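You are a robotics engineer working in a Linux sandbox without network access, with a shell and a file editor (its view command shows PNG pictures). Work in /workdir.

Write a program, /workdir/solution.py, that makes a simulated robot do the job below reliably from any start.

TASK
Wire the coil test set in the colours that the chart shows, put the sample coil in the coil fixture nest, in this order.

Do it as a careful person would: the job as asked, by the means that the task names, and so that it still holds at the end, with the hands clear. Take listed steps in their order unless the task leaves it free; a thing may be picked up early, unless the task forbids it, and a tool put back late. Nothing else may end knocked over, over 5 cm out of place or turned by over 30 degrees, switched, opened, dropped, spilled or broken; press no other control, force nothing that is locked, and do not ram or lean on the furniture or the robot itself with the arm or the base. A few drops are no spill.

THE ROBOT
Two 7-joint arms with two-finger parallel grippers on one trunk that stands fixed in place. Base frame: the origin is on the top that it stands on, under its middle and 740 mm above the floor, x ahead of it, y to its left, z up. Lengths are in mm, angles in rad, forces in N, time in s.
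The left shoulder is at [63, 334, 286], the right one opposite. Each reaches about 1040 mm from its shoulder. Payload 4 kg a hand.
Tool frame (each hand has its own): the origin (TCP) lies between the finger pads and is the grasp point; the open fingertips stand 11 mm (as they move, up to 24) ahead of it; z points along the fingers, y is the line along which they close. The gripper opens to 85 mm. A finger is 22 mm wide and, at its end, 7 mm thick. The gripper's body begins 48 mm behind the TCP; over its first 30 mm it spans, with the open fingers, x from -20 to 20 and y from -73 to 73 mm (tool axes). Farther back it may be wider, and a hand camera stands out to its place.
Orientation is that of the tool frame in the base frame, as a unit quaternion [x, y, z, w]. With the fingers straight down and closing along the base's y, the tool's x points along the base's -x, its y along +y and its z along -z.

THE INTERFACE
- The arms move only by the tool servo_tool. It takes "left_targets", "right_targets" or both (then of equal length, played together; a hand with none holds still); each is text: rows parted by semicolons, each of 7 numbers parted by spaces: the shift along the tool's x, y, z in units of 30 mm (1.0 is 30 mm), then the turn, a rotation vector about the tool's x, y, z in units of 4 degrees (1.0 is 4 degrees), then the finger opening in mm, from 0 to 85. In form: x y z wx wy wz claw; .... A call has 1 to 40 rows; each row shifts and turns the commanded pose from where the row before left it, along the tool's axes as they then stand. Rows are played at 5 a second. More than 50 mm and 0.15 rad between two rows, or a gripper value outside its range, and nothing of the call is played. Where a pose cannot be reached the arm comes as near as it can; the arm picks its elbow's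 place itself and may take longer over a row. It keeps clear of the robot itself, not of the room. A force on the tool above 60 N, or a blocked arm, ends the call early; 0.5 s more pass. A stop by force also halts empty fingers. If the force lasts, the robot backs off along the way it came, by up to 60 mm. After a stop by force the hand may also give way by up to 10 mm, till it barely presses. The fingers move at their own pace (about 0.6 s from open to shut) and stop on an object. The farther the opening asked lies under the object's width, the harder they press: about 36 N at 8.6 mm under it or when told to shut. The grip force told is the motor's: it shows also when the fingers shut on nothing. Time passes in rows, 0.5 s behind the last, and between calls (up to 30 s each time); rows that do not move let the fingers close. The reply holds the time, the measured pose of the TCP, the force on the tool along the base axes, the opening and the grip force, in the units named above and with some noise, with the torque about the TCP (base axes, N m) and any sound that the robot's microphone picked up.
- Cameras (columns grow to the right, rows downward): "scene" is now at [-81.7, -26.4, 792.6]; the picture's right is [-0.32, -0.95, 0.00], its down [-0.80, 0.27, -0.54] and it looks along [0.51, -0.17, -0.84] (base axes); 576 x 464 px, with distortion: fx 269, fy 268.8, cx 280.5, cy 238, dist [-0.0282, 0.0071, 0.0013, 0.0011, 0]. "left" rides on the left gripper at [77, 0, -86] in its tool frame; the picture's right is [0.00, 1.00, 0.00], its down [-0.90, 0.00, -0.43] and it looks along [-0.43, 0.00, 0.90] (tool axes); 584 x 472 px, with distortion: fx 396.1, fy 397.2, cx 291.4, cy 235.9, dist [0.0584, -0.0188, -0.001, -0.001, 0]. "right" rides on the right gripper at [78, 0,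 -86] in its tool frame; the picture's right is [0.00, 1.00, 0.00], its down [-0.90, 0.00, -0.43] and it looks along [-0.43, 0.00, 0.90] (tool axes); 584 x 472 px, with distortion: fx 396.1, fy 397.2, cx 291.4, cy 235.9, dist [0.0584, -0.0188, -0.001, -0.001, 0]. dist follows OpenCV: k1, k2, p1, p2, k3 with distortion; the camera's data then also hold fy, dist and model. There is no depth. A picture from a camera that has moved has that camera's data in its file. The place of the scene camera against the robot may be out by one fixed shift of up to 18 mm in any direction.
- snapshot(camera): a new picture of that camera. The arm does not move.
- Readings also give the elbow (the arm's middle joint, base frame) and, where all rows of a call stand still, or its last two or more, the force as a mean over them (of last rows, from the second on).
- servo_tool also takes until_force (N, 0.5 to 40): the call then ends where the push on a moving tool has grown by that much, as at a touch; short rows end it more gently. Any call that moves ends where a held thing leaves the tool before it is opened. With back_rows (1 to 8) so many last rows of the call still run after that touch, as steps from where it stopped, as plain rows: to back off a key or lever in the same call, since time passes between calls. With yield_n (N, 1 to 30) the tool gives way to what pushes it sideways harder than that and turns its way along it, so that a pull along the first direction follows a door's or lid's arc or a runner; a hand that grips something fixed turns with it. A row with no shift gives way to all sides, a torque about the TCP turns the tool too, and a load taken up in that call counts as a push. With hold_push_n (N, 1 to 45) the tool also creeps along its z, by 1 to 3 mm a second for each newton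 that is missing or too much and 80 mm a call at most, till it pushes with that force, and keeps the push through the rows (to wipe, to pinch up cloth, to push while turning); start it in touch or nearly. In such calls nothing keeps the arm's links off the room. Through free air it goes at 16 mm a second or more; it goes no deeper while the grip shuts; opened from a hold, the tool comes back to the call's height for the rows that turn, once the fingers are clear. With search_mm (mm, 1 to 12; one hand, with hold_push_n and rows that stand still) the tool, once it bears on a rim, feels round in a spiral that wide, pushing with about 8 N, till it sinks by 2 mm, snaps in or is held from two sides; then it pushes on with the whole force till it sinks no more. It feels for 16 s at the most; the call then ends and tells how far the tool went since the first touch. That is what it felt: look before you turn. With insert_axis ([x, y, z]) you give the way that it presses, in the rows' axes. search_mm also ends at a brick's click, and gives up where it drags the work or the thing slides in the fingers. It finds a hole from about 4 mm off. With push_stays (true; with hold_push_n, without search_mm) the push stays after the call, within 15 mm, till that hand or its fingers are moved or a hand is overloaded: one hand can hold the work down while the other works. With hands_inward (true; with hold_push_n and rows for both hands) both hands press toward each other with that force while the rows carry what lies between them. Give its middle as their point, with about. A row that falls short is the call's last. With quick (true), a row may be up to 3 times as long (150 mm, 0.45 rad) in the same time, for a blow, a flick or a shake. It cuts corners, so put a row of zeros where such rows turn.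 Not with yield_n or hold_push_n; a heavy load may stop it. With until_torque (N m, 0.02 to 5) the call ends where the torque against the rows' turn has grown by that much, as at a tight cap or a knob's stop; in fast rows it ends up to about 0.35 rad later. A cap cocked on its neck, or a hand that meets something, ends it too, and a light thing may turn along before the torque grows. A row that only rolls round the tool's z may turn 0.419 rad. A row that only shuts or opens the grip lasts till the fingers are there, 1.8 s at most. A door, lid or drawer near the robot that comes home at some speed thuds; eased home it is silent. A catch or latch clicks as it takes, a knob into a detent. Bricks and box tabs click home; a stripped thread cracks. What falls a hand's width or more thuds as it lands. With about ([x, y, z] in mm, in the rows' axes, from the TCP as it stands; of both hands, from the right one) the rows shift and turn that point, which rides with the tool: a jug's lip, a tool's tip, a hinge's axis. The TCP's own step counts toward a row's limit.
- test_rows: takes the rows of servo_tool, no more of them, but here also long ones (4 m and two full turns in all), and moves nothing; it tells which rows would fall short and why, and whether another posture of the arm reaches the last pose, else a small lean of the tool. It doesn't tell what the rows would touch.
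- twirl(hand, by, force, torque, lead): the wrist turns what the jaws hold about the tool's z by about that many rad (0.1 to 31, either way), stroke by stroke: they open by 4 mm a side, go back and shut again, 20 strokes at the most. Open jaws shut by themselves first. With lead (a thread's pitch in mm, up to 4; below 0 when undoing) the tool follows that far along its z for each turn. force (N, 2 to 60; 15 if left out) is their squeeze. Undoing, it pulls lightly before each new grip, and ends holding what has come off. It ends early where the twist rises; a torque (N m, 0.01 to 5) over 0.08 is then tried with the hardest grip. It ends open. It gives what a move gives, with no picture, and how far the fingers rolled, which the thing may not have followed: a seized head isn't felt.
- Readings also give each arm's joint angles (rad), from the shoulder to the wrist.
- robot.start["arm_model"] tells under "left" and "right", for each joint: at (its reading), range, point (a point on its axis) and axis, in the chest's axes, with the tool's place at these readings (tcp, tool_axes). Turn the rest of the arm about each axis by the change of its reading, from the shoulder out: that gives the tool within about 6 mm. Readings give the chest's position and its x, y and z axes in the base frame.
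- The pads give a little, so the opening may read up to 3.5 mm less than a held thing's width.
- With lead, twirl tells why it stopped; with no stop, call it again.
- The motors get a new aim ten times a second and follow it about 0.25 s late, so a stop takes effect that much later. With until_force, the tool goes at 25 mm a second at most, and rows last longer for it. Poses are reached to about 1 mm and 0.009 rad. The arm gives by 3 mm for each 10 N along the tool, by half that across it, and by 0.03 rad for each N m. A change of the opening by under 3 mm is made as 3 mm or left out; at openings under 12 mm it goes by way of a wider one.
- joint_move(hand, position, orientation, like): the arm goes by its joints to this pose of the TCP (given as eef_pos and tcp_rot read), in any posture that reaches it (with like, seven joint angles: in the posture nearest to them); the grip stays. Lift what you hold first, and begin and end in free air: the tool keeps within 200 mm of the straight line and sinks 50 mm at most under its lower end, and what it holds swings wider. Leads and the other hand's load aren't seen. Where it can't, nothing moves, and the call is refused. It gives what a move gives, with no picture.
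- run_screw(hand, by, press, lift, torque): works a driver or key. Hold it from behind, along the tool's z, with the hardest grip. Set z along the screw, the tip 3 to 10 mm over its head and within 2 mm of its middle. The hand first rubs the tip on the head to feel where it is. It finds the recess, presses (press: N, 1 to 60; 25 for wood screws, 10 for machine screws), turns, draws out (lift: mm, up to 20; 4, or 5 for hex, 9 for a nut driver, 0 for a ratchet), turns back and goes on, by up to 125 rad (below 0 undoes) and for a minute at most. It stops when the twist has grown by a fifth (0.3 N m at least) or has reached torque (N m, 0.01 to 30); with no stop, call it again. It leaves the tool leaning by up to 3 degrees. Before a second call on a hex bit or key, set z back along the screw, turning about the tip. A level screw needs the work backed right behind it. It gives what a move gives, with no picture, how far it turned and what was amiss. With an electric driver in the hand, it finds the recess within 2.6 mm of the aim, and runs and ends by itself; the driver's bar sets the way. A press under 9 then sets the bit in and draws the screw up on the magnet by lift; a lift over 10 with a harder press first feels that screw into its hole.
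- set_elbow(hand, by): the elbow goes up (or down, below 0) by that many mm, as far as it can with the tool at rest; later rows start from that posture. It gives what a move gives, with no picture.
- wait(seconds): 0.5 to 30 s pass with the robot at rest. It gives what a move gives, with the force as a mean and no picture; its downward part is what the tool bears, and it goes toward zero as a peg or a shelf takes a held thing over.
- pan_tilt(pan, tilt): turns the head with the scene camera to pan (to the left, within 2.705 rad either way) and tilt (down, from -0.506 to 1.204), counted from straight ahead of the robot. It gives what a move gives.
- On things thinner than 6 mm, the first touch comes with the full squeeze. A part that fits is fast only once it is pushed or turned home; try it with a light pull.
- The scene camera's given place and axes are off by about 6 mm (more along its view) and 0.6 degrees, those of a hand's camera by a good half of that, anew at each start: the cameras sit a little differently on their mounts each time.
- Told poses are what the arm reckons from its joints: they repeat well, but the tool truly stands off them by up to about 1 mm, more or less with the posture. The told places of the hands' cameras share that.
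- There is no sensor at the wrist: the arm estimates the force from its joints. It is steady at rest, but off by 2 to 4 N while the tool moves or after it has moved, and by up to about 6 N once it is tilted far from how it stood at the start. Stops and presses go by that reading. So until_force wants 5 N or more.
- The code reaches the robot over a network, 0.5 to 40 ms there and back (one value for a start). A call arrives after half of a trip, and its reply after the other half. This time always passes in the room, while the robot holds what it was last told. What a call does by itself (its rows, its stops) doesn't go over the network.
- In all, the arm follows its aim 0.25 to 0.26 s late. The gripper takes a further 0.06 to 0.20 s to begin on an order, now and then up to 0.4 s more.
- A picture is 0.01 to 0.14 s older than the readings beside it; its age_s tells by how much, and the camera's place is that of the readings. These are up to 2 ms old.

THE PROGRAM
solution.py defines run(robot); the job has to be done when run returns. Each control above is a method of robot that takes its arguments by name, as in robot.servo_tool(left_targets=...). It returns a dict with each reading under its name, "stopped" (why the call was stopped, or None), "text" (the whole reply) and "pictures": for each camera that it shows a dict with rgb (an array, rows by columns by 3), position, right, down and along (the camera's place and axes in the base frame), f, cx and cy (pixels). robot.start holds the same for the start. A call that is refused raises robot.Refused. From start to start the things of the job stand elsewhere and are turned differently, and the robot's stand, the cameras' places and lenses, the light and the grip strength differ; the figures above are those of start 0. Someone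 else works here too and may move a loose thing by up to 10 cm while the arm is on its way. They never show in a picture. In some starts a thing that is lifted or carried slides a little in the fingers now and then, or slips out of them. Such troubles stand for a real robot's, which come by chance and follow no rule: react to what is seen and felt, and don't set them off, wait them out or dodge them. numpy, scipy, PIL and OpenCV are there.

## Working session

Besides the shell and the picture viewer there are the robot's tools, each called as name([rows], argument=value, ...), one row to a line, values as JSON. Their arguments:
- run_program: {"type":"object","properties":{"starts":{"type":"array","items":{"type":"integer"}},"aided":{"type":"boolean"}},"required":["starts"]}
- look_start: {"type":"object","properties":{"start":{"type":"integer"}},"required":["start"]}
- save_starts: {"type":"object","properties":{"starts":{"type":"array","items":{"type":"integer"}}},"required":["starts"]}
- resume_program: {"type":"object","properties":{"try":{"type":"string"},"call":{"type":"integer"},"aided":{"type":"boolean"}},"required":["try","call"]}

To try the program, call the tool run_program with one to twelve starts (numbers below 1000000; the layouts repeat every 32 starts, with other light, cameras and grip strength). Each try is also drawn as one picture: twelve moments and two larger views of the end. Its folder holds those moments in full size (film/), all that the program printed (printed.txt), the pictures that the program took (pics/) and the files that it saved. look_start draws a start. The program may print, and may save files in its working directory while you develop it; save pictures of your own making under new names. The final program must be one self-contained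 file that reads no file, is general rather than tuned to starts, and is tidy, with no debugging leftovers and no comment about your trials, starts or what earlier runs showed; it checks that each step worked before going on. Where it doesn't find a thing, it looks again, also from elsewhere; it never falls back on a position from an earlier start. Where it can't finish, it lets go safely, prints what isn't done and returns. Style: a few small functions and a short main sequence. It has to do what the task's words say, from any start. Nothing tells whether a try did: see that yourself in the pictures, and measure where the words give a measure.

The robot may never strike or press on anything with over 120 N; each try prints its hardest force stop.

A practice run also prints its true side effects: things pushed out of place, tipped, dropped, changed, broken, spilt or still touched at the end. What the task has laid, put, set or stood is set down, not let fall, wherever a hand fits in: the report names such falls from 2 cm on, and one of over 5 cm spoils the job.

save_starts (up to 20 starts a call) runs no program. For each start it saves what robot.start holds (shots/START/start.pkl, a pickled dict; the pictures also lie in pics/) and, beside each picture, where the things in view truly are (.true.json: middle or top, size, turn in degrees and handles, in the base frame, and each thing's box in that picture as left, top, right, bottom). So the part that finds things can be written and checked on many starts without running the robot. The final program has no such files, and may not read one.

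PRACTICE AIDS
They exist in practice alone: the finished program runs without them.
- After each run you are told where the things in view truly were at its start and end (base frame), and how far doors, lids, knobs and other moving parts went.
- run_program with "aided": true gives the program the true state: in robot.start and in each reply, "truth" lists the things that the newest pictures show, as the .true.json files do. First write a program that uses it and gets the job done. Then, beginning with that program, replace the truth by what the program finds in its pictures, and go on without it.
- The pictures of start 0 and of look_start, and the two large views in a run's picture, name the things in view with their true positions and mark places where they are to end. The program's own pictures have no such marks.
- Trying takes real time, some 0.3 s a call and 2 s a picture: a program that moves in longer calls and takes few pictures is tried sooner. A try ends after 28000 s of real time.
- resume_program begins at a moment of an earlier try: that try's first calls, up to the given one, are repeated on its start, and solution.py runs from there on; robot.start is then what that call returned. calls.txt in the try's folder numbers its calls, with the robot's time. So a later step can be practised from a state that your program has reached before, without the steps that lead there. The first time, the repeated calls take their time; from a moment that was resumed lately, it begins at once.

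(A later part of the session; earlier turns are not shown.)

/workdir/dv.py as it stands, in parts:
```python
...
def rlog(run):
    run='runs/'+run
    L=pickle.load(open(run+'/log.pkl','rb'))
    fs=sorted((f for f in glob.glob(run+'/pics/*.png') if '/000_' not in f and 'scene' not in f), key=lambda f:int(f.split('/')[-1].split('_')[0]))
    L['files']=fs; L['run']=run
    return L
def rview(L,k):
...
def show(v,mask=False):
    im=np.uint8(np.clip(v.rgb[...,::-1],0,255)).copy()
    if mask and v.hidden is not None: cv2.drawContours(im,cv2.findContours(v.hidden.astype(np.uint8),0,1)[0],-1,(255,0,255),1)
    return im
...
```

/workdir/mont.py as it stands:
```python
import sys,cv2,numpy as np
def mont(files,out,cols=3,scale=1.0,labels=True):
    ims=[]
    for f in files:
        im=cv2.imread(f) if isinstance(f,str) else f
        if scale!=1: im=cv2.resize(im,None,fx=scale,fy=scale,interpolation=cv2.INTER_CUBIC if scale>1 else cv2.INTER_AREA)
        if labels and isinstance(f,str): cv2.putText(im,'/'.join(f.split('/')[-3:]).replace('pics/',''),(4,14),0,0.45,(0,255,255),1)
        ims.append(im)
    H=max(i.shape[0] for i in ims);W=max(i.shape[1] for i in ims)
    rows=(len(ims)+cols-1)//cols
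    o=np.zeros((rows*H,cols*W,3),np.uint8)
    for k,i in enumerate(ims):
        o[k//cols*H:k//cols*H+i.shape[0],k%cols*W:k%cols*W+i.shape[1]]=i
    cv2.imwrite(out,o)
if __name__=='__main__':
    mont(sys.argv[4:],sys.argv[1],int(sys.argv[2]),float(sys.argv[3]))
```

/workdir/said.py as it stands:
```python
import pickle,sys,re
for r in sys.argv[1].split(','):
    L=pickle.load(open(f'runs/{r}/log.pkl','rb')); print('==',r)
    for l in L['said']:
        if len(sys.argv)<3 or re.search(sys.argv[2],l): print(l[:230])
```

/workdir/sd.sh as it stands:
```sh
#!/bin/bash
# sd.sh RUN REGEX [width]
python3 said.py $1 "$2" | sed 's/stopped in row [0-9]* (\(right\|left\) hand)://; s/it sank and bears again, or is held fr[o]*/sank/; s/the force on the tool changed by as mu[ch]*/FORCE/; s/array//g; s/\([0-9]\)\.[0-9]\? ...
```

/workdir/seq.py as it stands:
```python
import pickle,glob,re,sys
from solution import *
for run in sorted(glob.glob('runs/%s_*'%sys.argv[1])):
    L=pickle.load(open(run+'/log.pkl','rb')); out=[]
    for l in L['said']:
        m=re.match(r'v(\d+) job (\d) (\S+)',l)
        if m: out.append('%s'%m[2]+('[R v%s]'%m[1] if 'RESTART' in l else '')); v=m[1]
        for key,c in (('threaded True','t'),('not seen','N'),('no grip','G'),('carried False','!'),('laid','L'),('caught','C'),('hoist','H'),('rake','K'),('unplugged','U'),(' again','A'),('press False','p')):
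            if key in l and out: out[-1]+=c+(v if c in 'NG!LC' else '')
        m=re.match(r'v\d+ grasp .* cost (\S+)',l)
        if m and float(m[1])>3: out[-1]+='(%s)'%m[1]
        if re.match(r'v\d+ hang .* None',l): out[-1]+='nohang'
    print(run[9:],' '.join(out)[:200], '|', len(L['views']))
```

run_program(starts=[135,564,543,557,566,573,553,544,570,501,569,542], aided=true)

```text
start 135: the program ran to its end; ended at 1239 s after 403 calls; force stops 0; side effects: none; picture: runs/029_start135/film.png
truly, at the start (base frame, mm): red lead middle [485.0, -331.0, 2.0]; red plug middle [218.0, -347.0, 7.0], turned 93.0 degrees; red plug middle [752.0, -315.0, 7.0], turned -87.0 degrees; black lead middle [470.0, -285.0, 2.0]; black plug middle [203.0, -285.0, 7.0], turned 90.0 degrees; black plug middle [737.0, -285.0, 7.0], turned -90.0 degrees; yellow lead middle [470.0, -250.0, 2.0]; yellow plug middle [203.0, -250.0, 7.0], turned 90.0 degrees; yellow plug middle [737.0, -250.0, 7.0], turned -90.0 degrees; green lead middle [372.0, -206.0, 2.0]; green plug middle [107.0, -177.0, 7.0], turned 84.0 degrees; green plug middle [638.0, -235.0, 7.0], turned -96.0 degrees; blue lead middle [583.0, -176.0, 2.0]; blue plug middle [316.0, -172.0, 7.0], turned 89.0 degrees; blue plug middle [850.0, -180.0, 7.0], turned -91.0 degrees; sample coil middle [864.0, -137.0, 21.0], turned 82.0 degrees
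truly, at the end (base frame, mm): red lead middle [249.0, -254.0, 13.0]; red plug middle [205.0, -113.0, 30.0], turned 0.0 degrees; red plug middle [315.0, -113.0, 30.0], turned 177.0 degrees; black lead middle [303.0, -234.0, 14.0]; black plug middle [155.0, -113.0, 30.0], turned 0.0 degrees; black plug middle [461.0, -113.0, 30.0], turned 0.0 degrees; yellow lead middle [438.0, -252.0, 13.0]; yellow plug middle [507.0, -113.0, 30.0], turned 0.0 degrees; yellow plug middle [365.0, -113.0, 30.0], turned 0.0 degrees; green lead middle [623.0, -253.0, 14.0]; green plug middle [553.0, -113.0, 30.0], turned -9.0 degrees; green plug middle [695.0, -113.0, 30.0], turned 0.0 degrees; blue lead middle [666.0, -252.0, 14.0]; blue plug middle [599.0, -113.0, 30.0], turned 0.0 degrees; sample coil middle [530.0, -45.0, 83.0], turned 91.0 degrees; coil fixture nest top [530.0, -45.0, 62.0], turned 0.0 degrees
The test set is wired and the coil is in its nest.

start 564: the program ran to its end; ended at 3093 s after 1017 calls; force stops 0; side effects: none; picture: runs/029_start564/film.png
truly, at the start (base frame, mm): red lead middle [576.0, -238.0, 3.0]; red plug middle [321.0, -161.0, 7.0], turned 77.0 degrees; red plug middle [834.0, -297.0, 7.0], turned -91.0 degrees; black lead middle [380.0, -237.0, 2.0]; black plug middle [116.0, -253.0, 7.0], turned 92.0 degrees; black plug middle [642.0, -208.0, 7.0], turned -95.0 degrees; yellow lead middle [493.0, -307.0, 2.0]; yellow plug middle [226.0, -308.0, 7.0], turned 90.0 degrees; yellow plug middle [760.0, -306.0, 7.0], turned -90.0 degrees; green lead middle [494.0, -269.0, 3.0]; green plug middle [227.0, -260.0, 7.0], turned 89.0 degrees; green plug middle [760.0, -262.0, 7.0], turned -88.0 degrees; blue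 lead middle [512.0, -198.0, 2.0]; blue plug middle [246.0, -212.0, 7.0], turned 91.0 degrees; blue plug middle [779.0, -184.0, 7.0], turned -87.0 degrees; sample coil middle [855.0, -91.0, 21.0], turned 33.0 degrees
truly, at the end (base frame, mm): red lead middle [263.0, -303.0, 14.0]; red plug middle [315.0, -163.0, 30.0], turned 178.0 degrees; red plug middle [205.0, -163.0, 30.0], turned 0.0 degrees; black lead middle [285.0, -318.0, 17.0]; black plug middle [431.0, -339.0, 16.0], turned -134.0 degrees; black plug middle [155.0, -164.0, 29.0], turned -2.0 degrees; yellow lead middle [447.0, -302.0, 12.0]; yellow plug middle [507.0, -163.0, 30.0], turned 0.0 degrees; yellow plug middle [365.0, -163.0, 30.0], turned 0.0 degrees; green lead middle [611.0, -301.0, 11.0]; green plug middle [553.0, -163.0, 30.0], turned 0.0 degrees; green plug middle [695.0, -163.0, 30.0], turned 0.0 degrees; blue lead middle [662.0, -302.0, 12.0]; blue plug middle [745.0, -163.0, 30.0], turned 0.0 degrees; blue plug middle [599.0, -163.0, 30.0], turned 0.0 degrees; sample coil middle [855.0, -91.0, 21.0], turned 33.0 degrees
Not done: the test set isn't wired and the coil isn't in its nest (1 plugs aren't in their sockets).

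start 543: the program ran to its end; ended at 1195 s after 399 calls; force stops 0; side effects: none; picture: runs/029_start543/film.png
truly, at the start (base frame, mm): red lead middle [595.0, -261.0, 4.0]; red plug middle [348.0, -177.0, 7.0], turned 81.0 degrees; red plug middle [843.0, -296.0, 7.0], turned -72.0 degrees; black lead middle [451.0, -348.0, 2.0]; black plug middle [185.0, -361.0, 7.0], turned 93.0 degrees; black plug middle [718.0, -350.0, 7.0], turned -96.0 degrees; yellow lead middle [423.0, -189.0, 2.0]; yellow plug middle [157.0, -183.0, 7.0], turned 86.0 degrees; yellow plug middle [690.0, -196.0, 7.0], turned -91.0 degrees; green lead middle [603.0, -308.0, 2.0]; green plug middle [341.0, -255.0, 7.0], turned 80.0 degrees; green plug middle [864.0, -364.0, 7.0], turned -102.0 degrees; blue lead middle [471.0, -243.0, 2.0]; blue plug middle [204.0, -251.0, 7.0], turned 92.0 degrees; blue plug middle [738.0, -236.0, 7.0], turned -89.0 degrees; sample coil middle [927.0, -120.0, 21.0], turned -137.0 degrees
truly, at the end (base frame, mm): red lead middle [320.0, -302.0, 12.0]; red plug middle [365.0, -163.0, 30.0], turned -180.0 degrees; red plug middle [255.0, -163.0, 30.0], turned 0.0 degrees; black lead middle [362.0, -283.0, 15.0]; black plug middle [205.0, -163.0, 30.0], turned 0.0 degrees; black plug middle [511.0, -163.0, 30.0], turned 86.0 degrees; yellow lead middle [488.0, -302.0, 12.0]; yellow plug middle [557.0, -163.0, 30.0], turned 0.0 degrees; yellow plug middle [415.0, -163.0, 30.0], turned 0.0 degrees; green lead middle [680.0, -303.0, 14.0]; green plug middle [603.0, -163.0, 30.0], turned 44.0 degrees; green plug middle [745.0, -163.0, 30.0], turned 0.0 degrees; blue lead middle [717.0, -301.0, 10.0]; blue plug middle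 [649.0, -163.0, 30.0], turned 0.0 degrees; sample coil middle [580.0, -97.0, 83.0], turned -90.0 degrees; coil fixture nest top [580.0, -95.0, 62.0], turned 0.0 degrees
The test set is wired and the coil is in its nest.

start 557: the program ran to its end; ended at 1169 s after 391 calls; force stops 0; side effects: none; picture: runs/029_start557/film.png
truly, at the start (base frame, mm): red lead middle [568.0, -311.0, 3.0]; red plug middle [302.0, -326.0, 7.0], turned 92.0 degrees; red plug middle [835.0, -296.0, 7.0], turned -87.0 degrees; black lead middle [482.0, -307.0, 2.0]; black plug middle [217.0, -310.0, 7.0], turned 95.0 degrees; black plug middle [748.0, -314.0, 7.0], turned -87.0 degrees; yellow lead middle [506.0, -254.0, 2.0]; yellow plug middle [239.0, -254.0, 7.0], turned 91.0 degrees; yellow plug middle [773.0, -249.0, 7.0], turned -89.0 degrees; green lead middle [567.0, -210.0, 2.0]; green plug middle [316.0, -192.0, 7.0], turned 66.0 degrees; green plug middle [822.0, -171.0, 7.0], turned -97.0 degrees; blue lead middle [450.0, -184.0, 3.0]; blue plug middle [186.0, -153.0, 7.0], turned 85.0 degrees; blue plug middle [714.0, -222.0, 7.0], turned -94.0 degrees; sample coil middle [862.0, -105.0, 21.0], turned -4.0 degrees
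truly, at the end (base frame, mm): red lead middle [251.0, -253.0, 13.0]; red plug middle [315.0, -113.0, 30.0], turned 0.0 degrees; red plug middle [205.0, -113.0, 30.0], turned 0.0 degrees; black lead middle [304.0, -234.0, 12.0]; black plug middle [155.0, -113.0, 30.0], turned 0.0 degrees; black plug middle [461.0, -113.0, 30.0], turned 0.0 degrees; yellow lead middle [446.0, -251.0, 10.0]; yellow plug middle [507.0, -113.0, 30.0], turned 0.0 degrees; yellow plug middle [365.0, -113.0, 30.0], turned 0.0 degrees; green lead middle [627.0, -252.0, 12.0]; green plug middle [553.0, -113.0, 30.0], turned 0.0 degrees; blue lead middle [666.0, -252.0, 11.0]; blue plug middle [599.0, -113.0, 30.0], turned 0.0 degrees; blue plug middle [745.0, -113.0, 30.0], turned 0.0 degrees; sample coil middle [530.0, -45.0, 83.0], turned 0.0 degrees; coil fixture nest top [530.0, -45.0, 62.0], turned 0.0 degrees
The test set is wired and the coil is in its nest.

start 566: the program ran to its end; ended at 1263 s after 425 calls; force stops 0; side effects: none; picture: runs/029_start566/film.png
truly, at the start (base frame, mm): red lead middle [549.0, -320.0, 2.0]; red plug middle [282.0, -339.0, 7.0], turned 94.0 degrees; red plug middle [815.0, -301.0, 7.0], turned -86.0 degrees; black lead middle [463.0, -285.0, 2.0]; black plug middle [196.0, -291.0, 7.0], turned 91.0 degrees; black plug middle [730.0, -280.0, 7.0], turned -89.0 degrees; yellow lead middle [466.0, -248.0, 2.0]; yellow plug middle [199.0, -253.0, 7.0], turned 91.0 degrees; yellow plug middle [733.0, -244.0, 7.0], turned -89.0 degrees; green lead middle [392.0, -150.0, 2.0]; green plug middle [126.0, -159.0, 7.0], turned 92.0 degrees; green plug middle [659.0, -140.0, 7.0], turned -88.0 degrees; blue lead middle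 [516.0, -186.0, 2.0]; blue plug middle [249.0, -177.0, 7.0], turned 88.0 degrees; blue plug middle [783.0, -196.0, 7.0], turned -92.0 degrees; sample coil middle [859.0, -117.0, 21.0], turned -87.0 degrees
truly, at the end (base frame, mm): red lead middle [250.0, -253.0, 15.0]; red plug middle [315.0, -113.0, 30.0], turned -176.0 degrees; red plug middle [205.0, -113.0, 30.0], turned 0.0 degrees; black lead middle [306.0, -234.0, 13.0]; black plug middle [461.0, -113.0, 30.0], turned 0.0 degrees; black plug middle [155.0, -113.0, 30.0], turned 0.0 degrees; yellow lead middle [438.0, -252.0, 11.0]; yellow plug middle [507.0, -113.0, 30.0], turned 0.0 degrees; yellow plug middle [365.0, -113.0, 30.0], turned 0.0 degrees; green lead middle [608.0, -250.0, 11.0]; green plug middle [553.0, -113.0, 30.0], turned 0.0 degrees; blue lead middle [664.0, -251.0, 11.0]; blue plug middle [599.0, -113.0, 30.0], turned 0.0 degrees; sample coil middle [530.0, -45.0, 83.0], turned -89.0 degrees; coil fixture nest top [530.0, -45.0, 62.0], turned 0.0 degrees; wiring chart middle [475.0, 216.0, 203.0], turned 0.0 degrees
The test set is wired and the coil is in its nest.

start 573: the program ran to its end; ended at 1754 s after 589 calls; force stops 0; side effects: none; picture: runs/029_start573/film.png
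truly, at the start (base frame, mm): red lead middle [554.0, -297.0, 3.0]; red plug middle [292.0, -348.0, 7.0], turned 101.0 degrees; black lead middle [515.0, -306.0, 2.0]; black plug middle [252.0, -284.0, 7.0], turned 95.0 degrees; yellow lead middle [465.0, -284.0, 3.0]; yellow plug middle [207.0, -313.0, 7.0], turned 77.0 degrees; green lead middle [456.0, -216.0, 2.0]; green plug middle [189.0, -222.0, 7.0], turned 91.0 degrees; green plug middle [723.0, -209.0, 7.0], turned -89.0 degrees; blue lead middle [488.0, -172.0, 2.0]; blue plug middle [221.0, -177.0, 7.0], turned 91.0 degrees; blue plug middle [755.0, -167.0, 7.0], turned -89.0 degrees; sample coil middle [822.0, -134.0, 21.0], turned 86.0 degrees; coil fixture nest top [530.0, -45.0, 62.0], turned 0.0 degrees; wiring chart middle [470.0, 219.0, 203.0], turned 0.0 degrees
truly, at the end (base frame, mm): red lead middle [260.0, -252.0, 11.0]; red plug middle [315.0, -113.0, 30.0], turned 0.0 degrees; red plug middle [205.0, -113.0, 30.0], turned 0.0 degrees; black lead middle [309.0, -234.0, 15.0]; black plug middle [155.0, -113.0, 30.0], turned -180.0 degrees; black plug middle [461.0, -113.0, 30.0], turned 0.0 degrees; yellow lead middle [433.0, -252.0, 12.0]; yellow plug middle [365.0, -113.0, 30.0], turned 0.0 degrees; yellow plug middle [507.0, -113.0, 30.0], turned 166.0 degrees; green lead middle [609.0, -251.0, 13.0]; green plug middle [553.0, -113.0, 30.0], turned 0.0 degrees; green plug middle [695.0, -113.0, 30.0], turned 0.0 degrees; blue lead middle [668.0, -250.0, 11.0]; blue plug middle [599.0, -113.0, 30.0], turned 0.0 degrees; blue plug middle [745.0, -113.0, 30.0], turned 0.0 degrees; sample coil middle [530.0, -45.0, 83.0], turned 91.0 degrees
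The test set is wired and the coil is in its nest.

start 553: the program ran to its end; ended at 1647 s after 504 calls; force stops 0; side effects: none; picture: runs/029_start553/film.png
truly, at the start (base frame, mm): red lead middle [580.0, -203.0, 3.0]; red plug middle [315.0, -187.0, 7.0], turned 81.0 degrees; red plug middle [847.0, -202.0, 7.0], turned -90.0 degrees; black lead middle [373.0, -195.0, 2.0]; black plug middle [111.0, -246.0, 7.0], turned 101.0 degrees; black plug middle [637.0, -154.0, 7.0], turned -84.0 degrees; yellow lead middle [485.0, -305.0, 2.0]; yellow plug middle [220.0, -271.0, 7.0], turned 81.0 degrees; yellow plug middle [750.0, -339.0, 7.0], turned -97.0 degrees; green lead middle [494.0, -233.0, 2.0]; green plug middle [227.0, -237.0, 7.0], turned 90.0 degrees; green plug middle [761.0, -236.0, 7.0], turned -91.0 degrees; blue lead middle [452.0, -141.0, 2.0]; blue plug middle [185.0, -136.0, 7.0], turned 89.0 degrees; blue plug middle [719.0, -145.0, 7.0], turned -91.0 degrees; sample coil middle [893.0, -47.0, 21.0], turned -48.0 degrees
truly, at the end (base frame, mm): red lead middle [265.0, -251.0, 10.0]; red plug middle [315.0, -113.0, 30.0], turned 0.0 degrees; red plug middle [205.0, -113.0, 30.0], turned 0.0 degrees; black lead middle [299.0, -233.0, 19.0]; black plug middle [461.0, -113.0, 30.0], turned -180.0 degrees; black plug middle [155.0, -113.0, 30.0], turned -1.0 degrees; yellow lead middle [433.0, -252.0, 12.0]; yellow plug middle [507.0, -113.0, 30.0], turned 0.0 degrees; yellow plug middle [365.0, -113.0, 30.0], turned 0.0 degrees; green lead middle [605.0, -250.0, 11.0]; green plug middle [553.0, -113.0, 30.0], turned 0.0 degrees; green plug middle [695.0, -113.0, 30.0], turned 0.0 degrees; blue lead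 middle [666.0, -253.0, 13.0]; blue plug middle [599.0, -113.0, 30.0], turned 0.0 degrees; sample coil middle [530.0, -45.0, 83.0], turned 1.0 degrees; coil fixture nest top [530.0, -45.0, 62.0], turned 0.0 degrees
The test set is wired and the coil is in its nest.

start 544: the program ran to its end; ended at 1315 s after 440 calls; force stops 0; side effects: none; picture: runs/029_start544/film.png
truly, at the start (base frame, mm): red lead middle [581.0, -318.0, 2.0]; red plug middle [314.0, -314.0, 7.0], turned 89.0 degrees; red plug middle [848.0, -322.0, 7.0], turned -91.0 degrees; black lead middle [455.0, -301.0, 2.0]; black plug middle [188.0, -305.0, 7.0], turned 91.0 degrees; black plug middle [722.0, -296.0, 7.0], turned -89.0 degrees; yellow lead middle [565.0, -213.0, 3.0]; yellow plug middle [298.0, -209.0, 7.0], turned 90.0 degrees; green lead middle [345.0, -173.0, 3.0]; green plug middle [89.0, -120.0, 7.0], turned 93.0 degrees; green plug middle [603.0, -225.0, 7.0], turned -91.0 degrees; blue lead middle [490.0, -179.0, 2.0]; blue plug middle [224.0, -156.0, 7.0], turned 86.0 degrees; blue plug middle [756.0, -201.0, 7.0], turned -95.0 degrees; sample coil middle [898.0, -132.0, 21.0], turned 22.0 degrees; coil fixture nest top [530.0, -45.0, 62.0], turned 0.0 degrees
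truly, at the end (base frame, mm): red lead middle [253.0, -252.0, 13.0]; red plug middle [315.0, -113.0, 30.0], turned -175.0 degrees; red plug middle [205.0, -113.0, 30.0], turned 0.0 degrees; black lead middle [305.0, -233.0, 11.0]; black plug middle [155.0, -113.0, 30.0], turned 0.0 degrees; black plug middle [461.0, -113.0, 30.0], turned 0.0 degrees; yellow lead middle [446.0, -252.0, 11.0]; yellow plug middle [365.0, -113.0, 30.0], turned 0.0 degrees; yellow plug middle [507.0, -113.0, 30.0], turned 0.0 degrees; green lead middle [616.0, -252.0, 13.0]; green plug middle [553.0, -113.0, 30.0], turned 0.0 degrees; green plug middle [695.0, -113.0, 30.0], turned 0.0 degrees; blue lead middle [662.0, -252.0, 12.0]; blue plug middle [599.0, -113.0, 30.0], turned 0.0 degrees; blue plug middle [745.0, -113.0, 30.0], turned 0.0 degrees; sample coil middle [531.0, -45.0, 83.0], turned -1.0 degrees
The test set is wired and the coil is in its nest.

start 570: the program ran to its end; ended at 1306 s after 432 calls; force stops 0; side effects: none; picture: runs/029_start570/film.png
truly, at the start (base frame, mm): red lead middle [471.0, -332.0, 2.0]; red plug middle [204.0, -316.0, 7.0], turned 87.0 degrees; red plug middle [738.0, -348.0, 7.0], turned -93.0 degrees; black lead middle [429.0, -186.0, 6.0]; black plug middle [170.0, -183.0, 7.0], turned 10.0 degrees; black plug middle [689.0, -169.0, 7.0], turned 77.0 degrees; yellow lead middle [572.0, -288.0, 2.0]; yellow plug middle [306.0, -268.0, 7.0], turned 91.0 degrees; yellow plug middle [837.0, -320.0, 7.0], turned -97.0 degrees; green lead middle [537.0, -190.0, 3.0]; green plug middle [279.0, -254.0, 7.0], turned 101.0 degrees; green plug middle [796.0, -138.0, 7.0], turned -88.0 degrees; blue lead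 middle [518.0, -228.0, 5.0]; blue plug middle [289.0, -127.0, 7.0], turned 44.0 degrees; blue plug middle [732.0, -159.0, 7.0], turned -33.0 degrees; sample coil middle [880.0, -148.0, 21.0], turned 79.0 degrees
truly, at the end (base frame, mm): red lead middle [300.0, -253.0, 14.0]; red plug middle [255.0, -113.0, 30.0], turned 0.0 degrees; red plug middle [365.0, -113.0, 31.0], turned -95.0 degrees; black lead middle [357.0, -234.0, 14.0]; black plug middle [205.0, -113.0, 30.0], turned 0.0 degrees; black plug middle [511.0, -113.0, 30.0], turned 135.0 degrees; yellow lead middle [485.0, -252.0, 11.0]; yellow plug middle [557.0, -113.0, 30.0], turned 0.0 degrees; yellow plug middle [415.0, -113.0, 30.0], turned 0.0 degrees; green lead middle [665.0, -252.0, 13.0]; green plug middle [603.0, -113.0, 30.0], turned 0.0 degrees; green plug middle [745.0, -113.0, 30.0], turned 0.0 degrees; blue lead middle [724.0, -252.0, 14.0]; blue plug middle [649.0, -113.0, 30.0], turned -178.0 degrees; blue plug middle [795.0, -113.0, 30.0], turned 0.0 degrees; sample coil middle [580.0, -45.0, 83.0], turned 92.0 degrees
The test set is wired and the coil is in its nest.

start 501: the program ran to its end; ended at 3593 s after 1242 calls; force stops 0; side effects: none; picture: runs/029_start501/film.png
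truly, at the start (base frame, mm): red lead middle [455.0, -380.0, 2.0]; red plug middle [188.0, -384.0, 7.0], turned 91.0 degrees; red plug middle [722.0, -376.0, 7.0], turned -89.0 degrees; black lead middle [474.0, -342.0, 3.0]; black plug middle [210.0, -331.0, 7.0], turned 92.0 degrees; black plug middle [738.0, -324.0, 7.0], turned -84.0 degrees; yellow lead middle [471.0, -298.0, 2.0]; yellow plug middle [207.0, -300.0, 7.0], turned 79.0 degrees; yellow plug middle [735.0, -301.0, 7.0], turned -95.0 degrees; green lead middle [550.0, -324.0, 3.0]; green plug middle [286.0, -283.0, 7.0], turned 83.0 degrees; green plug middle [814.0, -363.0, 7.0], turned -99.0 degrees; blue lead middle [449.0, -238.0, 2.0]; blue plug middle [182.0, -234.0, 7.0], turned 89.0 degrees; blue plug middle [716.0, -244.0, 7.0], turned -91.0 degrees; sample coil middle [826.0, -152.0, 21.0], turned -162.0 degrees
truly, at the end (base frame, mm): red lead middle [249.0, -304.0, 16.0]; red plug middle [205.0, -163.0, 30.0], turned 0.0 degrees; red plug middle [315.0, -163.0, 31.0], turned -174.0 degrees; black lead middle [301.0, -282.0, 13.0]; black plug middle [461.0, -163.0, 30.0], turned 0.0 degrees; black plug middle [155.0, -163.0, 30.0], turned 0.0 degrees; yellow lead middle [454.0, -282.0, 26.0]; yellow plug middle [365.0, -163.0, 30.0], turned 0.0 degrees; yellow plug middle [507.0, -163.0, 30.0], turned -180.0 degrees; green lead middle [636.0, -303.0, 18.0]; green plug middle [553.0, -163.0, 30.0], turned -84.0 degrees; green plug middle [695.0, -163.0, 30.0], turned 0.0 degrees; blue lead middle [664.0, -302.0, 11.0]; blue plug middle [599.0, -163.0, 30.0], turned 0.0 degrees; blue plug middle [745.0, -163.0, 30.0], turned 0.0 degrees; sample coil middle [529.0, -95.0, 83.0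], turned -180.0 degrees
The test set is wired and the coil is in its nest.

start 569: the program ran to its end; ended at 1327 s after 454 calls; force stops 0; side effects: none; picture: runs/029_start569/film.png
truly, at the start (base frame, mm): red lead middle [446.0, 328.0, 3.0]; red plug middle [706.0, 286.0, 7.0], turned -103.0 degrees; red plug middle [181.0, 330.0, 7.0], turned 86.0 degrees; black lead middle [544.0, 307.0, 2.0]; black plug middle [808.0, 340.0, 7.0], turned -90.0 degrees; black plug middle [279.0, 287.0, 7.0], turned 94.0 degrees; yellow lead middle [603.0, 266.0, 2.0]; yellow plug middle [870.0, 286.0, 7.0], turned -85.0 degrees; yellow plug middle [337.0, 254.0, 7.0], turned 91.0 degrees; green lead middle [510.0, 233.0, 2.0]; green plug middle [776.0, 219.0, 7.0], turned -93.0 degrees; green plug middle [243.0, 248.0, 7.0], turned 87.0 degrees; blue lead middle [612.0, 153.0, 2.0]; blue plug middle [879.0, 147.0, 7.0], turned -91.0 degrees; blue plug middle [345.0, 158.0, 7.0], turned 89.0 degrees; sample coil middle [178.0, 274.0, 21.0], turned -173.0 degrees
truly, at the end (base frame, mm): red lead middle [754.0, 253.0, 16.0]; red plug middle [685.0, 113.0, 30.0], turned -127.0 degrees; black lead middle [671.0, 227.0, 18.0]; black plug middle [845.0, 113.0, 30.0], turned -180.0 degrees; black plug middle [539.0, 113.0, 30.0], turned 180.0 degrees; yellow lead middle [560.0, 252.0, 11.0]; yellow plug middle [493.0, 113.0, 30.0], turned -180.0 degrees; green lead middle [381.0, 252.0, 10.0]; green plug middle [305.0, 113.0, 30.0], turned -180.0 degrees; green plug middle [447.0, 113.0, 30.0], turned 180.0 degrees; blue lead middle [389.0, 221.0, 16.0]; blue plug middle [401.0, 113.0, 30.0], turned 179.0 degrees; blue plug middle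 [255.0, 113.0, 30.0], turned 180.0 degrees; sample coil middle [472.0, 45.0, 83.0], turned -179.0 degrees; coil fixture nest top [470.0, 45.0, 62.0], turned -180.0 degrees; wiring chart middle [512.0, -207.0, 203.0], turned 180.0 degrees
The test set is wired and the coil is in its nest.

start 542: the program ran to its end; ended at 1142 s after 387 calls; force stops 0; side effects: none; picture: runs/029_start542/film.png
truly, at the start (base frame, mm): red lead middle [634.0, 199.0, 4.0]; red plug middle [381.0, 112.0, 7.0], turned 111.0 degrees; black lead middle [472.0, 312.0, 2.0]; black plug middle [738.0, 301.0, 7.0], turned -92.0 degrees; black plug middle [205.0, 324.0, 7.0], turned 88.0 degrees; yellow lead middle [451.0, 146.0, 2.0]; yellow plug middle [718.0, 158.0, 7.0], turned -88.0 degrees; yellow plug middle [184.0, 135.0, 7.0], turned 92.0 degrees; green lead middle [507.0, 221.0, 3.0]; green plug middle [771.0, 202.0, 7.0], turned -105.0 degrees; green plug middle [240.0, 215.0, 7.0], turned 92.0 degrees; blue lead middle [532.0, 168.0, 2.0]; blue plug middle [798.0, 186.0, 7.0], turned -88.0 degrees; blue plug middle [266.0, 157.0, 7.0], turned 95.0 degrees; sample coil middle [175.0, 266.0, 21.0], turned -129.0 degrees; coil fixture nest top [470.0, 45.0, 62.0], turned 180.0 degrees
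truly, at the end (base frame, mm): red lead middle [736.0, 242.0, 12.0]; red plug middle [685.0, 113.0, 30.0], turned -180.0 degrees; black lead middle [698.0, 233.0, 14.0]; black plug middle [539.0, 113.0, 30.0], turned -179.0 degrees; black plug middle [845.0, 113.0, 30.0], turned -180.0 degrees; yellow lead middle [569.0, 252.0, 11.0]; yellow plug middle [635.0, 113.0, 30.0], turned 180.0 degrees; yellow plug middle [493.0, 113.0, 30.0], turned -180.0 degrees; green lead middle [383.0, 251.0, 13.0]; green plug middle [447.0, 113.0, 30.0], turned 180.0 degrees; green plug middle [305.0, 113.0, 30.0], turned 180.0 degrees; blue lead middle [376.0, 219.0, 27.0]; blue plug middle [401.0, 113.0, 30.0], turned -121.0 degrees; blue plug middle [255.0, 113.0, 30.0], turned 180.0 degrees; sample coil middle [471.0, 46.0, 83.0], turned -89.0 degrees; coil fixture nest top [470.0, 45.0, 62.0], turned 180.0 degrees
The test set is wired and the coil is in its nest.
```

```bash
cd /workdir && python3 seq.py 029; ./sd.sh 029_start564 "." 190 | tail -95
```

```text
start135 8A 6A 3 5tA 9A 7tL39 7tA 0A 4tA 1A 2tA | 81
start501 9A 7A 8A 6A 3(inf) 3[R v46]H 3nohangA 5(4.6)G54t 5(4.6)G66t 5[R v78]UA 3G88 3G100 3G112 3[R v124]UA 5(4.0)tA 0A 4tL158 4tL163 0[R v168]UA 4tL171 4tL178 4tL185 4[R v190] 4tL193 4tL198 4tL205 0[R v210]U | 307
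start542 3A 5A 1A 2A 8A 6tA 9A 7tA 0A 4tA | 76
start543 1A 2A 3A 5A 9A 7tL39 7A 0A 4tA 8A 6tA | 81
start544 8A 6(inf) 8[R v24]UA 6A 9A 7A 3A 5tA 0A 4tA 1A 2tA | 98
start553 8A 6 3A 5tA 9(inf) 9[R v39]K 9A 7tA 1A 2tA 0(inf) 0[R v67]H 0L70 4[R v75]H 0(inf) 0(inf) 0(4.3)tA 4tA | 110
start557 9A 7A 8A 6G29 6A 5A 3A 0A 4tA 1A 2tA | 81
start564 8A 6A 9A 7A 5A 3A 1A 2tA 0(inf) 0[R v59]H 0(inf) 0(inf) 4[R v72]HC72 0(inf) 0(inf) 0(inf)t 0[R v97]H 0G100t 0(inf)t 0G124t 0(inf)t 4[R v141]H 0G144t 0tL149AG149G149 0tA 4G164t 4G176t 4G188t 0[R v200]G | 281
start566 8C14 3A 5A 8A 6A 0A 4tA 9A 7tA 1C59 1A 2tA | 86
start569 9A 7A 3A 5tA 8A 6tA 0A 4tA 1tC54L54 1[R v59]HG59 1tA 2G67t 2tA | 90
start570 9A 7A 3A 5tA 8ApL34 8A 6tA 0A 4tA 1A 2tA | 88
start573 8A 6A 9A 7A 3A 5tA 1A 2tA 0A 4tL59 4tL64 0[R v69]UA 4tL72 4tL77 4tL82 4[R v87]UA 0(3.4)tApA | 116
v144 job 0 black[ 133 -152] h165 s1.66 2.58 
v146 grasp black[ 133 -153 10] h159 r15 s1.83 cost 1 z29 open26 zaxis[-32 12 -94] held[-3 0 21] [#557 w85 F[-1, -2, 0] ]
v146 no grip [ 1 0 10] [#564 w26 F[1, 0, 2] ]
v146 threaded True
v149 S bla(-125,-166) bla(153,-146) | in 12356789
v149 costs {'bla': [3, 3]} ['bla']
v149 job 0 black[-125 -166] h205 s1.62 3.00 
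v151 grasp black[-127 -168] h203 s1.74 cost 1 z27 open26 zaxis[-16 -7 -98] held[-3 0 21] [#577 w84 F[0, -2, -1] ]
v151 draw clear 4
v151 threaded True
v151 laid down [ -90 -152 7] [#587 w13 F[-1, 0, 2] ]
v154 S bla(-95,-148) | in 012356789
v156 again 0 inf
v156 no grip [ 1 -0 0] [#609 w0 F[-1, -1, 1] ]
v156 no grip [ 0 -0 0] [#616 w0 F[-1, -1, 1] ]
v159 S bla(-99,-148) bla(160,-149) | in 12356789
v159 costs {'bla': [3, 4]} ['bla']
v159 job 0 black[ -99 -148] h200 s1.73 3.47 
v161 grasp black[ -98 -150] h196 s1.88 cost 1 z27 open26 zaxis[-17 -5 -98] held[-3 0 21] [#630 w85 F[-1, -2, 0] ]
v161 threaded True
v161 hang [ 57 -170 0 ] [ -92 -176 601]
v161 carried True [#639 w12 F[2, -3, 0] ]
v161 search [-0 -3 0] [0, 7, 0] [#640 w12 F[1, -3, 0] sank ]
v161 press True 3 [-342 -22 47] [ 1 -18 1 ] [#643 w12 F[4, -21, 2] heard: snap]
v164 S bla(-85,-190) | in 012356789
v164 costs {'bla': [2]} ['bla']
v164 job 4 black[ -85 -190] h300 s1.08 2.37 
v166 grasp black[ -78 -191 17] h287 r-28 s1.17 cost 0 z38 open26 zaxis[ 0 0 -100] held[ 3 0 20] [#661 w85 F[-2, 1, 1] ]
v166 no grip [-0 -0 0] [#668 w18 F[0, -1, 2] ]
v166 threaded True
v176 S bla(-84,-181) | in 012356789
v176 costs {'bla': [3]} ['bla']
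v176 job 4 black[ -84 -181] h124 s1.07 3.61 
v178 grasp black[ -79 -191 18] h287 r-28 s1.10 cost 0 z38 open26 zaxis[ 0 0 -100] held[ 3 0 20] [#696 w85 F[-1, -1, 1] ]
v178 no grip [ 0 0 -0] [#703 w18 F[0, -1, 1] ]
v178 threaded True
v188 S bla(-81,-188) | in 012356789
v188 costs {'bla': [6]} ['bla']
v188 job 4 black[ -81 -188] h290 s1.42 5.97 
v190 grasp black[ -79 -190 17] h286 r-27 s1.20 cost 0 z38 open26 zaxis[ 0 0 -100] held[ 3 0 20] [#731 w85 F[-1, -1, 1] ]
v190 no grip [ 0 -0 -0] [#738 w18 F[0, 0, 0] ]
v190 threaded True
v200 S | in 012356789
v200 costs {'bla': []} ['bla']
v200 job 0 black[-352 -16 30] h90 s0.00 9.50 RESTART black
v200 unplug black[-352 -16 30] h90 s0.00 cost 4 z45 open20 zaxis[-54 17 -83] held[-4 0 19] [#762 w85 F[1, 0, 2] ]
v200 no grip [ 0 -0 16] [#768 w20 F[1, -3, 2] ]
v210 S bla(-88,-191) | in 012356789
v210 costs {'bla': [0]} ['bla']
v210 job 4 black[ -88 -191] h145 s1.07 0.51 
v212 grasp black[ -78 -190 19] h287 r-28 s1.05 cost 0 z39 open26 zaxis[ 0 0 -100] held[ 3 0 20] [#795 w85 F[-2, -4, 2] ]
v212 no grip [ 0 0 -0] [#802 w18 F[1, -1, 2] ]
v212 threaded True
v215 S bla(-82,-189) | in 012356789
v215 costs {'bla': [2]} ['bla']
v215 job 4 black[ -82 -189] h295 s1.07 2.30 
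v217 grasp black[ -77 -190 17] h287 r-27 s1.14 cost 0 z38 open26 zaxis[ 0 0 -100] held[ 3 0 20] [#819 w85 F[1, -2, 1] ]
v217 no grip [ 0 -0 -0] [#826 w18 F[0, 0, 3] ]
v217 threaded True
v220 S bla(-81,-189) | in 012356789
v220 costs {'bla': [4]} ['bla']
v220 job 4 black[ -81 -189] h295 s1.06 4.10 
v222 grasp black[ -77 -189 16] h286 r-25 s1.18 cost 0 z37 open26 zaxis[ 0 0 -100] held[ 3 -0 20] [#843 w85 F[-1, 1, 2] ]
v222 no grip [ 0 -0 -0] [#850 w18 F[0, -1, 4] ]
v222 threaded True
v225 S bla(-82,-188) | in 012356789
v225 costs {'bla': [5]} ['bla']
v225 job 4 black[ -82 -188] h295 s1.06 5.90 
v227 grasp black[ -77 -189 17] h287 r-27 s1.21 cost 0 z38 open26 zaxis[ 0 0 -100] held[ 3 0 20] [#867 w85 F[0, 0, 3] ]
v227 no grip [0 0 0] [#874 w18 F[0, -2, 2] ]
v227 threaded True
v237 S bla(-79,-187) | in 012356789
v237 costs {'bla': [7]} ['bla']
v237 job 4 black[ -79 -187] h290 s1.38 7.58 
v239 grasp black[ -77 -188 17] h287 r-28 s1.22 cost 0 z38 open26 zaxis[ 0 0 -100] held[ 3 0 20] [#902 w85 F[2, -1, 1] ]
v239 no grip [0 0 0] [#909 w18 F[-1, 0, 2] ]
v239 threaded True
v249 S | in 012356789
v249 costs {'bla': []} ['bla']
v249 job 4 black[-352 -16 30] h90 s0.00 11.00 RESTART black
v249 unplug black[-352 -16 30] h90 s0.00 cost 3 z45 open20 zaxis[-54 17 -83] held[-4 0 19] [#933 w85 F[-2, 0, 0] ]
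v249 no grip [-0 -0 13] [#939 w19 F[2, -1, 0] ]
v259 S bla(-80,-181) | in 012356789
v259 costs {'bla': [0]} ['bla']
v259 job 4 black[ -80 -181] h124 s1.07 0.00 
v261 not seen black[ -80 -181] h124 s1.07
v261 threaded True
v271 S | in 012356789
v271 costs {'bla': []} ['bla']
v271 job 0 black[-352 -16 30] h90 s0.00 12.50 RESTART black
v271 unplug black[-352 -16 30] h90 s0.00 cost 4 z45 open20 zaxis[-54 17 -83] held[-4 0 19] [#988 w85 F[-1, 0, 0] ]
v271 no grip [ 0 0 14 ] [#994 w20 F[-1, -2, 0] ]
v281 S bla(-82,-177) | in 012356789
v281 costs {'bla': [0]} ['bla']
v281 job 4 black[ -82 -177] h124 s1.20 0.00 
```

```bash
cd /workdir && ./sd.sh 029_start564 "." 190 | sed -n '/^v5[0-9] /,/^v144 /p' | tail -75; cat tp.py; cat t9.py
```

```text
v51 grasp red[ 49 -165] h-4 s2.00 cost 0 z27 open26 zaxis[ 17 -1 -98] held[ 3 0 21] [#245 w85 F[-2, 0, 0] ]
v51 threaded True
v51 carried True [#253 w13 F[-1, -2, 2] ]
v51 search [ 0 -8 1] [0, 6, 2] [#254 w12 F[0, -2, 1] sank ]
v51 press True 6 [-188 -21 48] [ 1 -20 -1] [#260 w12 F[1, -22, 0] ]
v54 S bla(-389,-103) bla(134,-66) | in 12356789
v54 costs {'bla': [3, 1]} ['bla']
v54 job 0 black[-389 -103] h180 s1.76 3.00 
v56 grasp black[-389 -102] h181 r7 s1.86 cost inf [#277 w85 F[0, -1, 0] ]
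v56 threaded False
v59 S bla(-388,-102) bla(132,-67) | in 12356789
v59 costs {'bla': [4, 1]} ['bla']
v59 job 0 None 3.50 RESTART black
v59 hoist [-330 -102 25] [ 4 -170 610 ] [-322 -170 35]
v62 S bla(18,-159) bla(-368,-159) | in 12356789
v62 costs {'bla': [3, 3]} ['bla']
v62 job 0 black[-368 -159] h175 s1.49 3.00 
v64 grasp black[-369 -160] h172 s1.41 cost inf [#309 w84 F[-2, -2, 0] ]
v64 threaded False
v67 S bla(18,-157) bla(-369,-159) | in 12356789
v67 costs {'bla': [3, 4]} ['bla']
v67 job 0 black[-369 -159] h175 s1.50 4.80 
v69 grasp black[-369 -160] h172 s1.42 cost inf [#324 w84 F[-1, 0, 0] ]
v69 threaded False
v72 S bla(-368,-159) bla(18,-157) | in 12356789
v72 costs {'bla': [6, 3]} ['bla']
v72 job 4 None 5.00 RESTART black
v72 hoist [ -15 -221 26] [ -14 -190 600] [ 147 -160 36]
v72 caught [ -16 -211 147] [#339 w3 F[0, 4, -1] FORCE ]
v75 S bla(-369,-156) bla(-4,-155) | in 12356789
v75 costs {'bla': [3, 3]} ['bla']
v75 job 0 black[-369 -156] h175 s1.79 3.00 
v77 grasp black[-368 -159] h169 s1.80 cost inf [#360 w85 F[0, -2, 1] ]
v77 threaded False
v87 S bla(-370,-158) bla(-5,-153) | in 12356789
v87 costs {'bla': [4, 3]} ['bla']
v87 job 0 black[-370 -158] h169 s1.84 4.80 
v89 grasp black[-368 -157 10] h172 r-3 s1.76 cost inf [#389 w85 F[2, -2, 3] ]
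v89 threaded False
v92 S bla(-369,-156) bla(-5,-154) | in 12356789
v92 costs {'bla': [6, 3]} ['bla']
v92 job 0 black[ -5 -154] h85 s1.26 3.00 
v94 grasp black[ -3 -156] h89 s1.57 cost inf [#402 w85 F[0, -2, 0] ]
v94 threaded True
v97 S bla(-371,-157) bla(-4,-167) | in 12356789
v97 costs {'bla': [6, 4]} ['bla']
v97 job 0 None 6.50 RESTART black
v97 hoist [-256 -257 26] [-229 -165 614 ] [-222 -160 36]
v100 S bla(81,-169) bla(-140,-110) | in 12356789
v100 costs {'bla': [1, 3]} ['bla']
v100 job 0 black[ 81 -169] h54 s1.59 1.81 
v102 grasp black[ 82 -167 10] h55 r1 s1.60 cost 1 z31 open26 zaxis[ 10 14 -98] held[-3 0 21] [#433 w85 F[-1, 0, 3] ]
v102 no grip [ 0 -0 0] [#440 w18 F[-1, 0, 3] ]
v102 threaded True
v112 S bla(80,-168) bla(-132,-112) | in 12356789
v112 costs {'bla': [3, 3]} ['bla']
v112 job 0 black[-132 -112] h250 s1.14 3.00 
v114 grasp black[-134 -108 20] h255 s1.13 cost inf [#468 w85 F[-1, -1, 1] ]
v114 threaded True
v124 S bla(82,-166) bla(-132,-113) | in 12356789
v124 costs {'bla': [3, 4]} ['bla']
v124 job 0 black[ 82 -166] h54 s1.60 3.91 
v126 grasp black[ 81 -167 10] h56 r2 s1.64 cost 1 z31 open26 zaxis[ 10 14 -98] held[-3 0 22 ] [#493 w85 F[0, 0, 0] ]
v126 no grip [-0 0 0] [#500 w18 F[-2, -1, 3] ]
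v126 threaded True
v136 S bla(80,-169) bla(-132,-114) | in 12356789
v136 costs {'bla': [5, 4]} ['bla']
v136 job 0 black[-132 -114] h250 s1.13 4.80 
v138 grasp black[-139 -102 10] h344 r-2 s1.21 cost inf [#528 w85 F[0, -2, -1] ]
v138 threaded True
v141 S bla(81,-168) bla(-141,-100) | in 12356789
v141 costs {'bla': [5,]} ['bla']
v141 job 4 None 8.00 RESTART black
v141 hoist [-222 -122 26] [-204 -189 607] [ 127 -160 36]
v144 S bla(-120,-170) bla(133,-152) | in 12356789
from top import *
ims=[]
for spec in sys.argv[1:]:
    run,es=spec.split(':'); L=rlog(run)
    for a,b,_,_ in surveys(L):
        if es=='*' or str(b) in es.split(','):
            ims.append(top(L,range(a,b),0.5)[20:195,70:545].copy()); cv2.putText(ims[-1],'%s v%d'%(run[9:],b),(3,172),0,.5,(255,255,255))
while len(ims)%3: ims.append(ims[0]*0)
cv2.imwrite('v/a.png',np.vstack([np.hstack(ims[i:i+3]) for i in range(0,len(ims),3)]))
from dv import *
import re
ims=[]
cases=[a.split(':') for a in sys.argv[1:]]
for run,ks in cases:
    L=rlog(run)
    hand,ts=setup(L)
    for k in map(int,ks.split(',')):
        s=[s for s in L['said'] if s.startswith('v%d survey'%k)][0]
        used=[int(c) for c in re.search(r'\| in (\d*)',s).group(1)]
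        n=3
        while L['views'][k-n-1]['tag']=='survey' and not any(x.startswith('v%d survey'%(k-n)) for x in L['said']): n+=1
        vs=[rview(L,j) for j in range(k-n,k)]
        sight=make_out(vs,ts,used)
        col=sight.with_ends_in(1)[0]
        pl=[p for p in sight.loose if p.colour==col]
        tr=[t for v in vs for t in truths(v,col+' plug') if t[1][1]<-25 or t[1][2]<25]
        at=pl[0].at if pl else tr[0][1]
        v=min(vs[:3],key=lambda v:norm((v.camera.at-at)[:2]))
        g=Grid((at[0]-60,at[1]+60,6),(0.33,0,0),(0,-0.33,0),360,360)
        im=np.uint8(np.clip(1.4*v.sample(v.rgb,g.points()),0,255))[...,::-1].copy()
        txt='%s v%d %s'%(run[9:],k,col)
        if pl:
            cv2.polylines(im,[np.int32(g.cells(pl[0].pose(lattice((-16,32),(0,),(0,))))[::-1]).T.copy()],0,(255,255,255),1)
        cv2.putText(im,txt,(4,16),0,0.5,(255,255,255),1); cv2.putText(im,'%s'%(np.round(tr[0][1]) if tr else None),(4,34),0,0.5,(255,255,255),1)
        ims.append(im)
while len(ims)%5: ims.append(ims[0]*0)
cv2.imwrite('v/a.png',np.vstack([np.hstack(ims[k:k+5]) for k in range(0,len(ims),5)]))
```

```bash
cd /workdir && python3 - <<'E'
from dv import *
L=rlog('029_start564')
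ims=[]
for k in (57,58,70,98,165,166):
    v=rview(L,k); im=show(v); cv2.putText(im,str(k),(5,20),0,0.7,(0,0,255),2); ims.append(im)
cv2.imwrite('v/a.png',np.vstack([np.hstack(ims[:3]),np.hstack(ims[3:])]))
E
```

```text
(no output)
```

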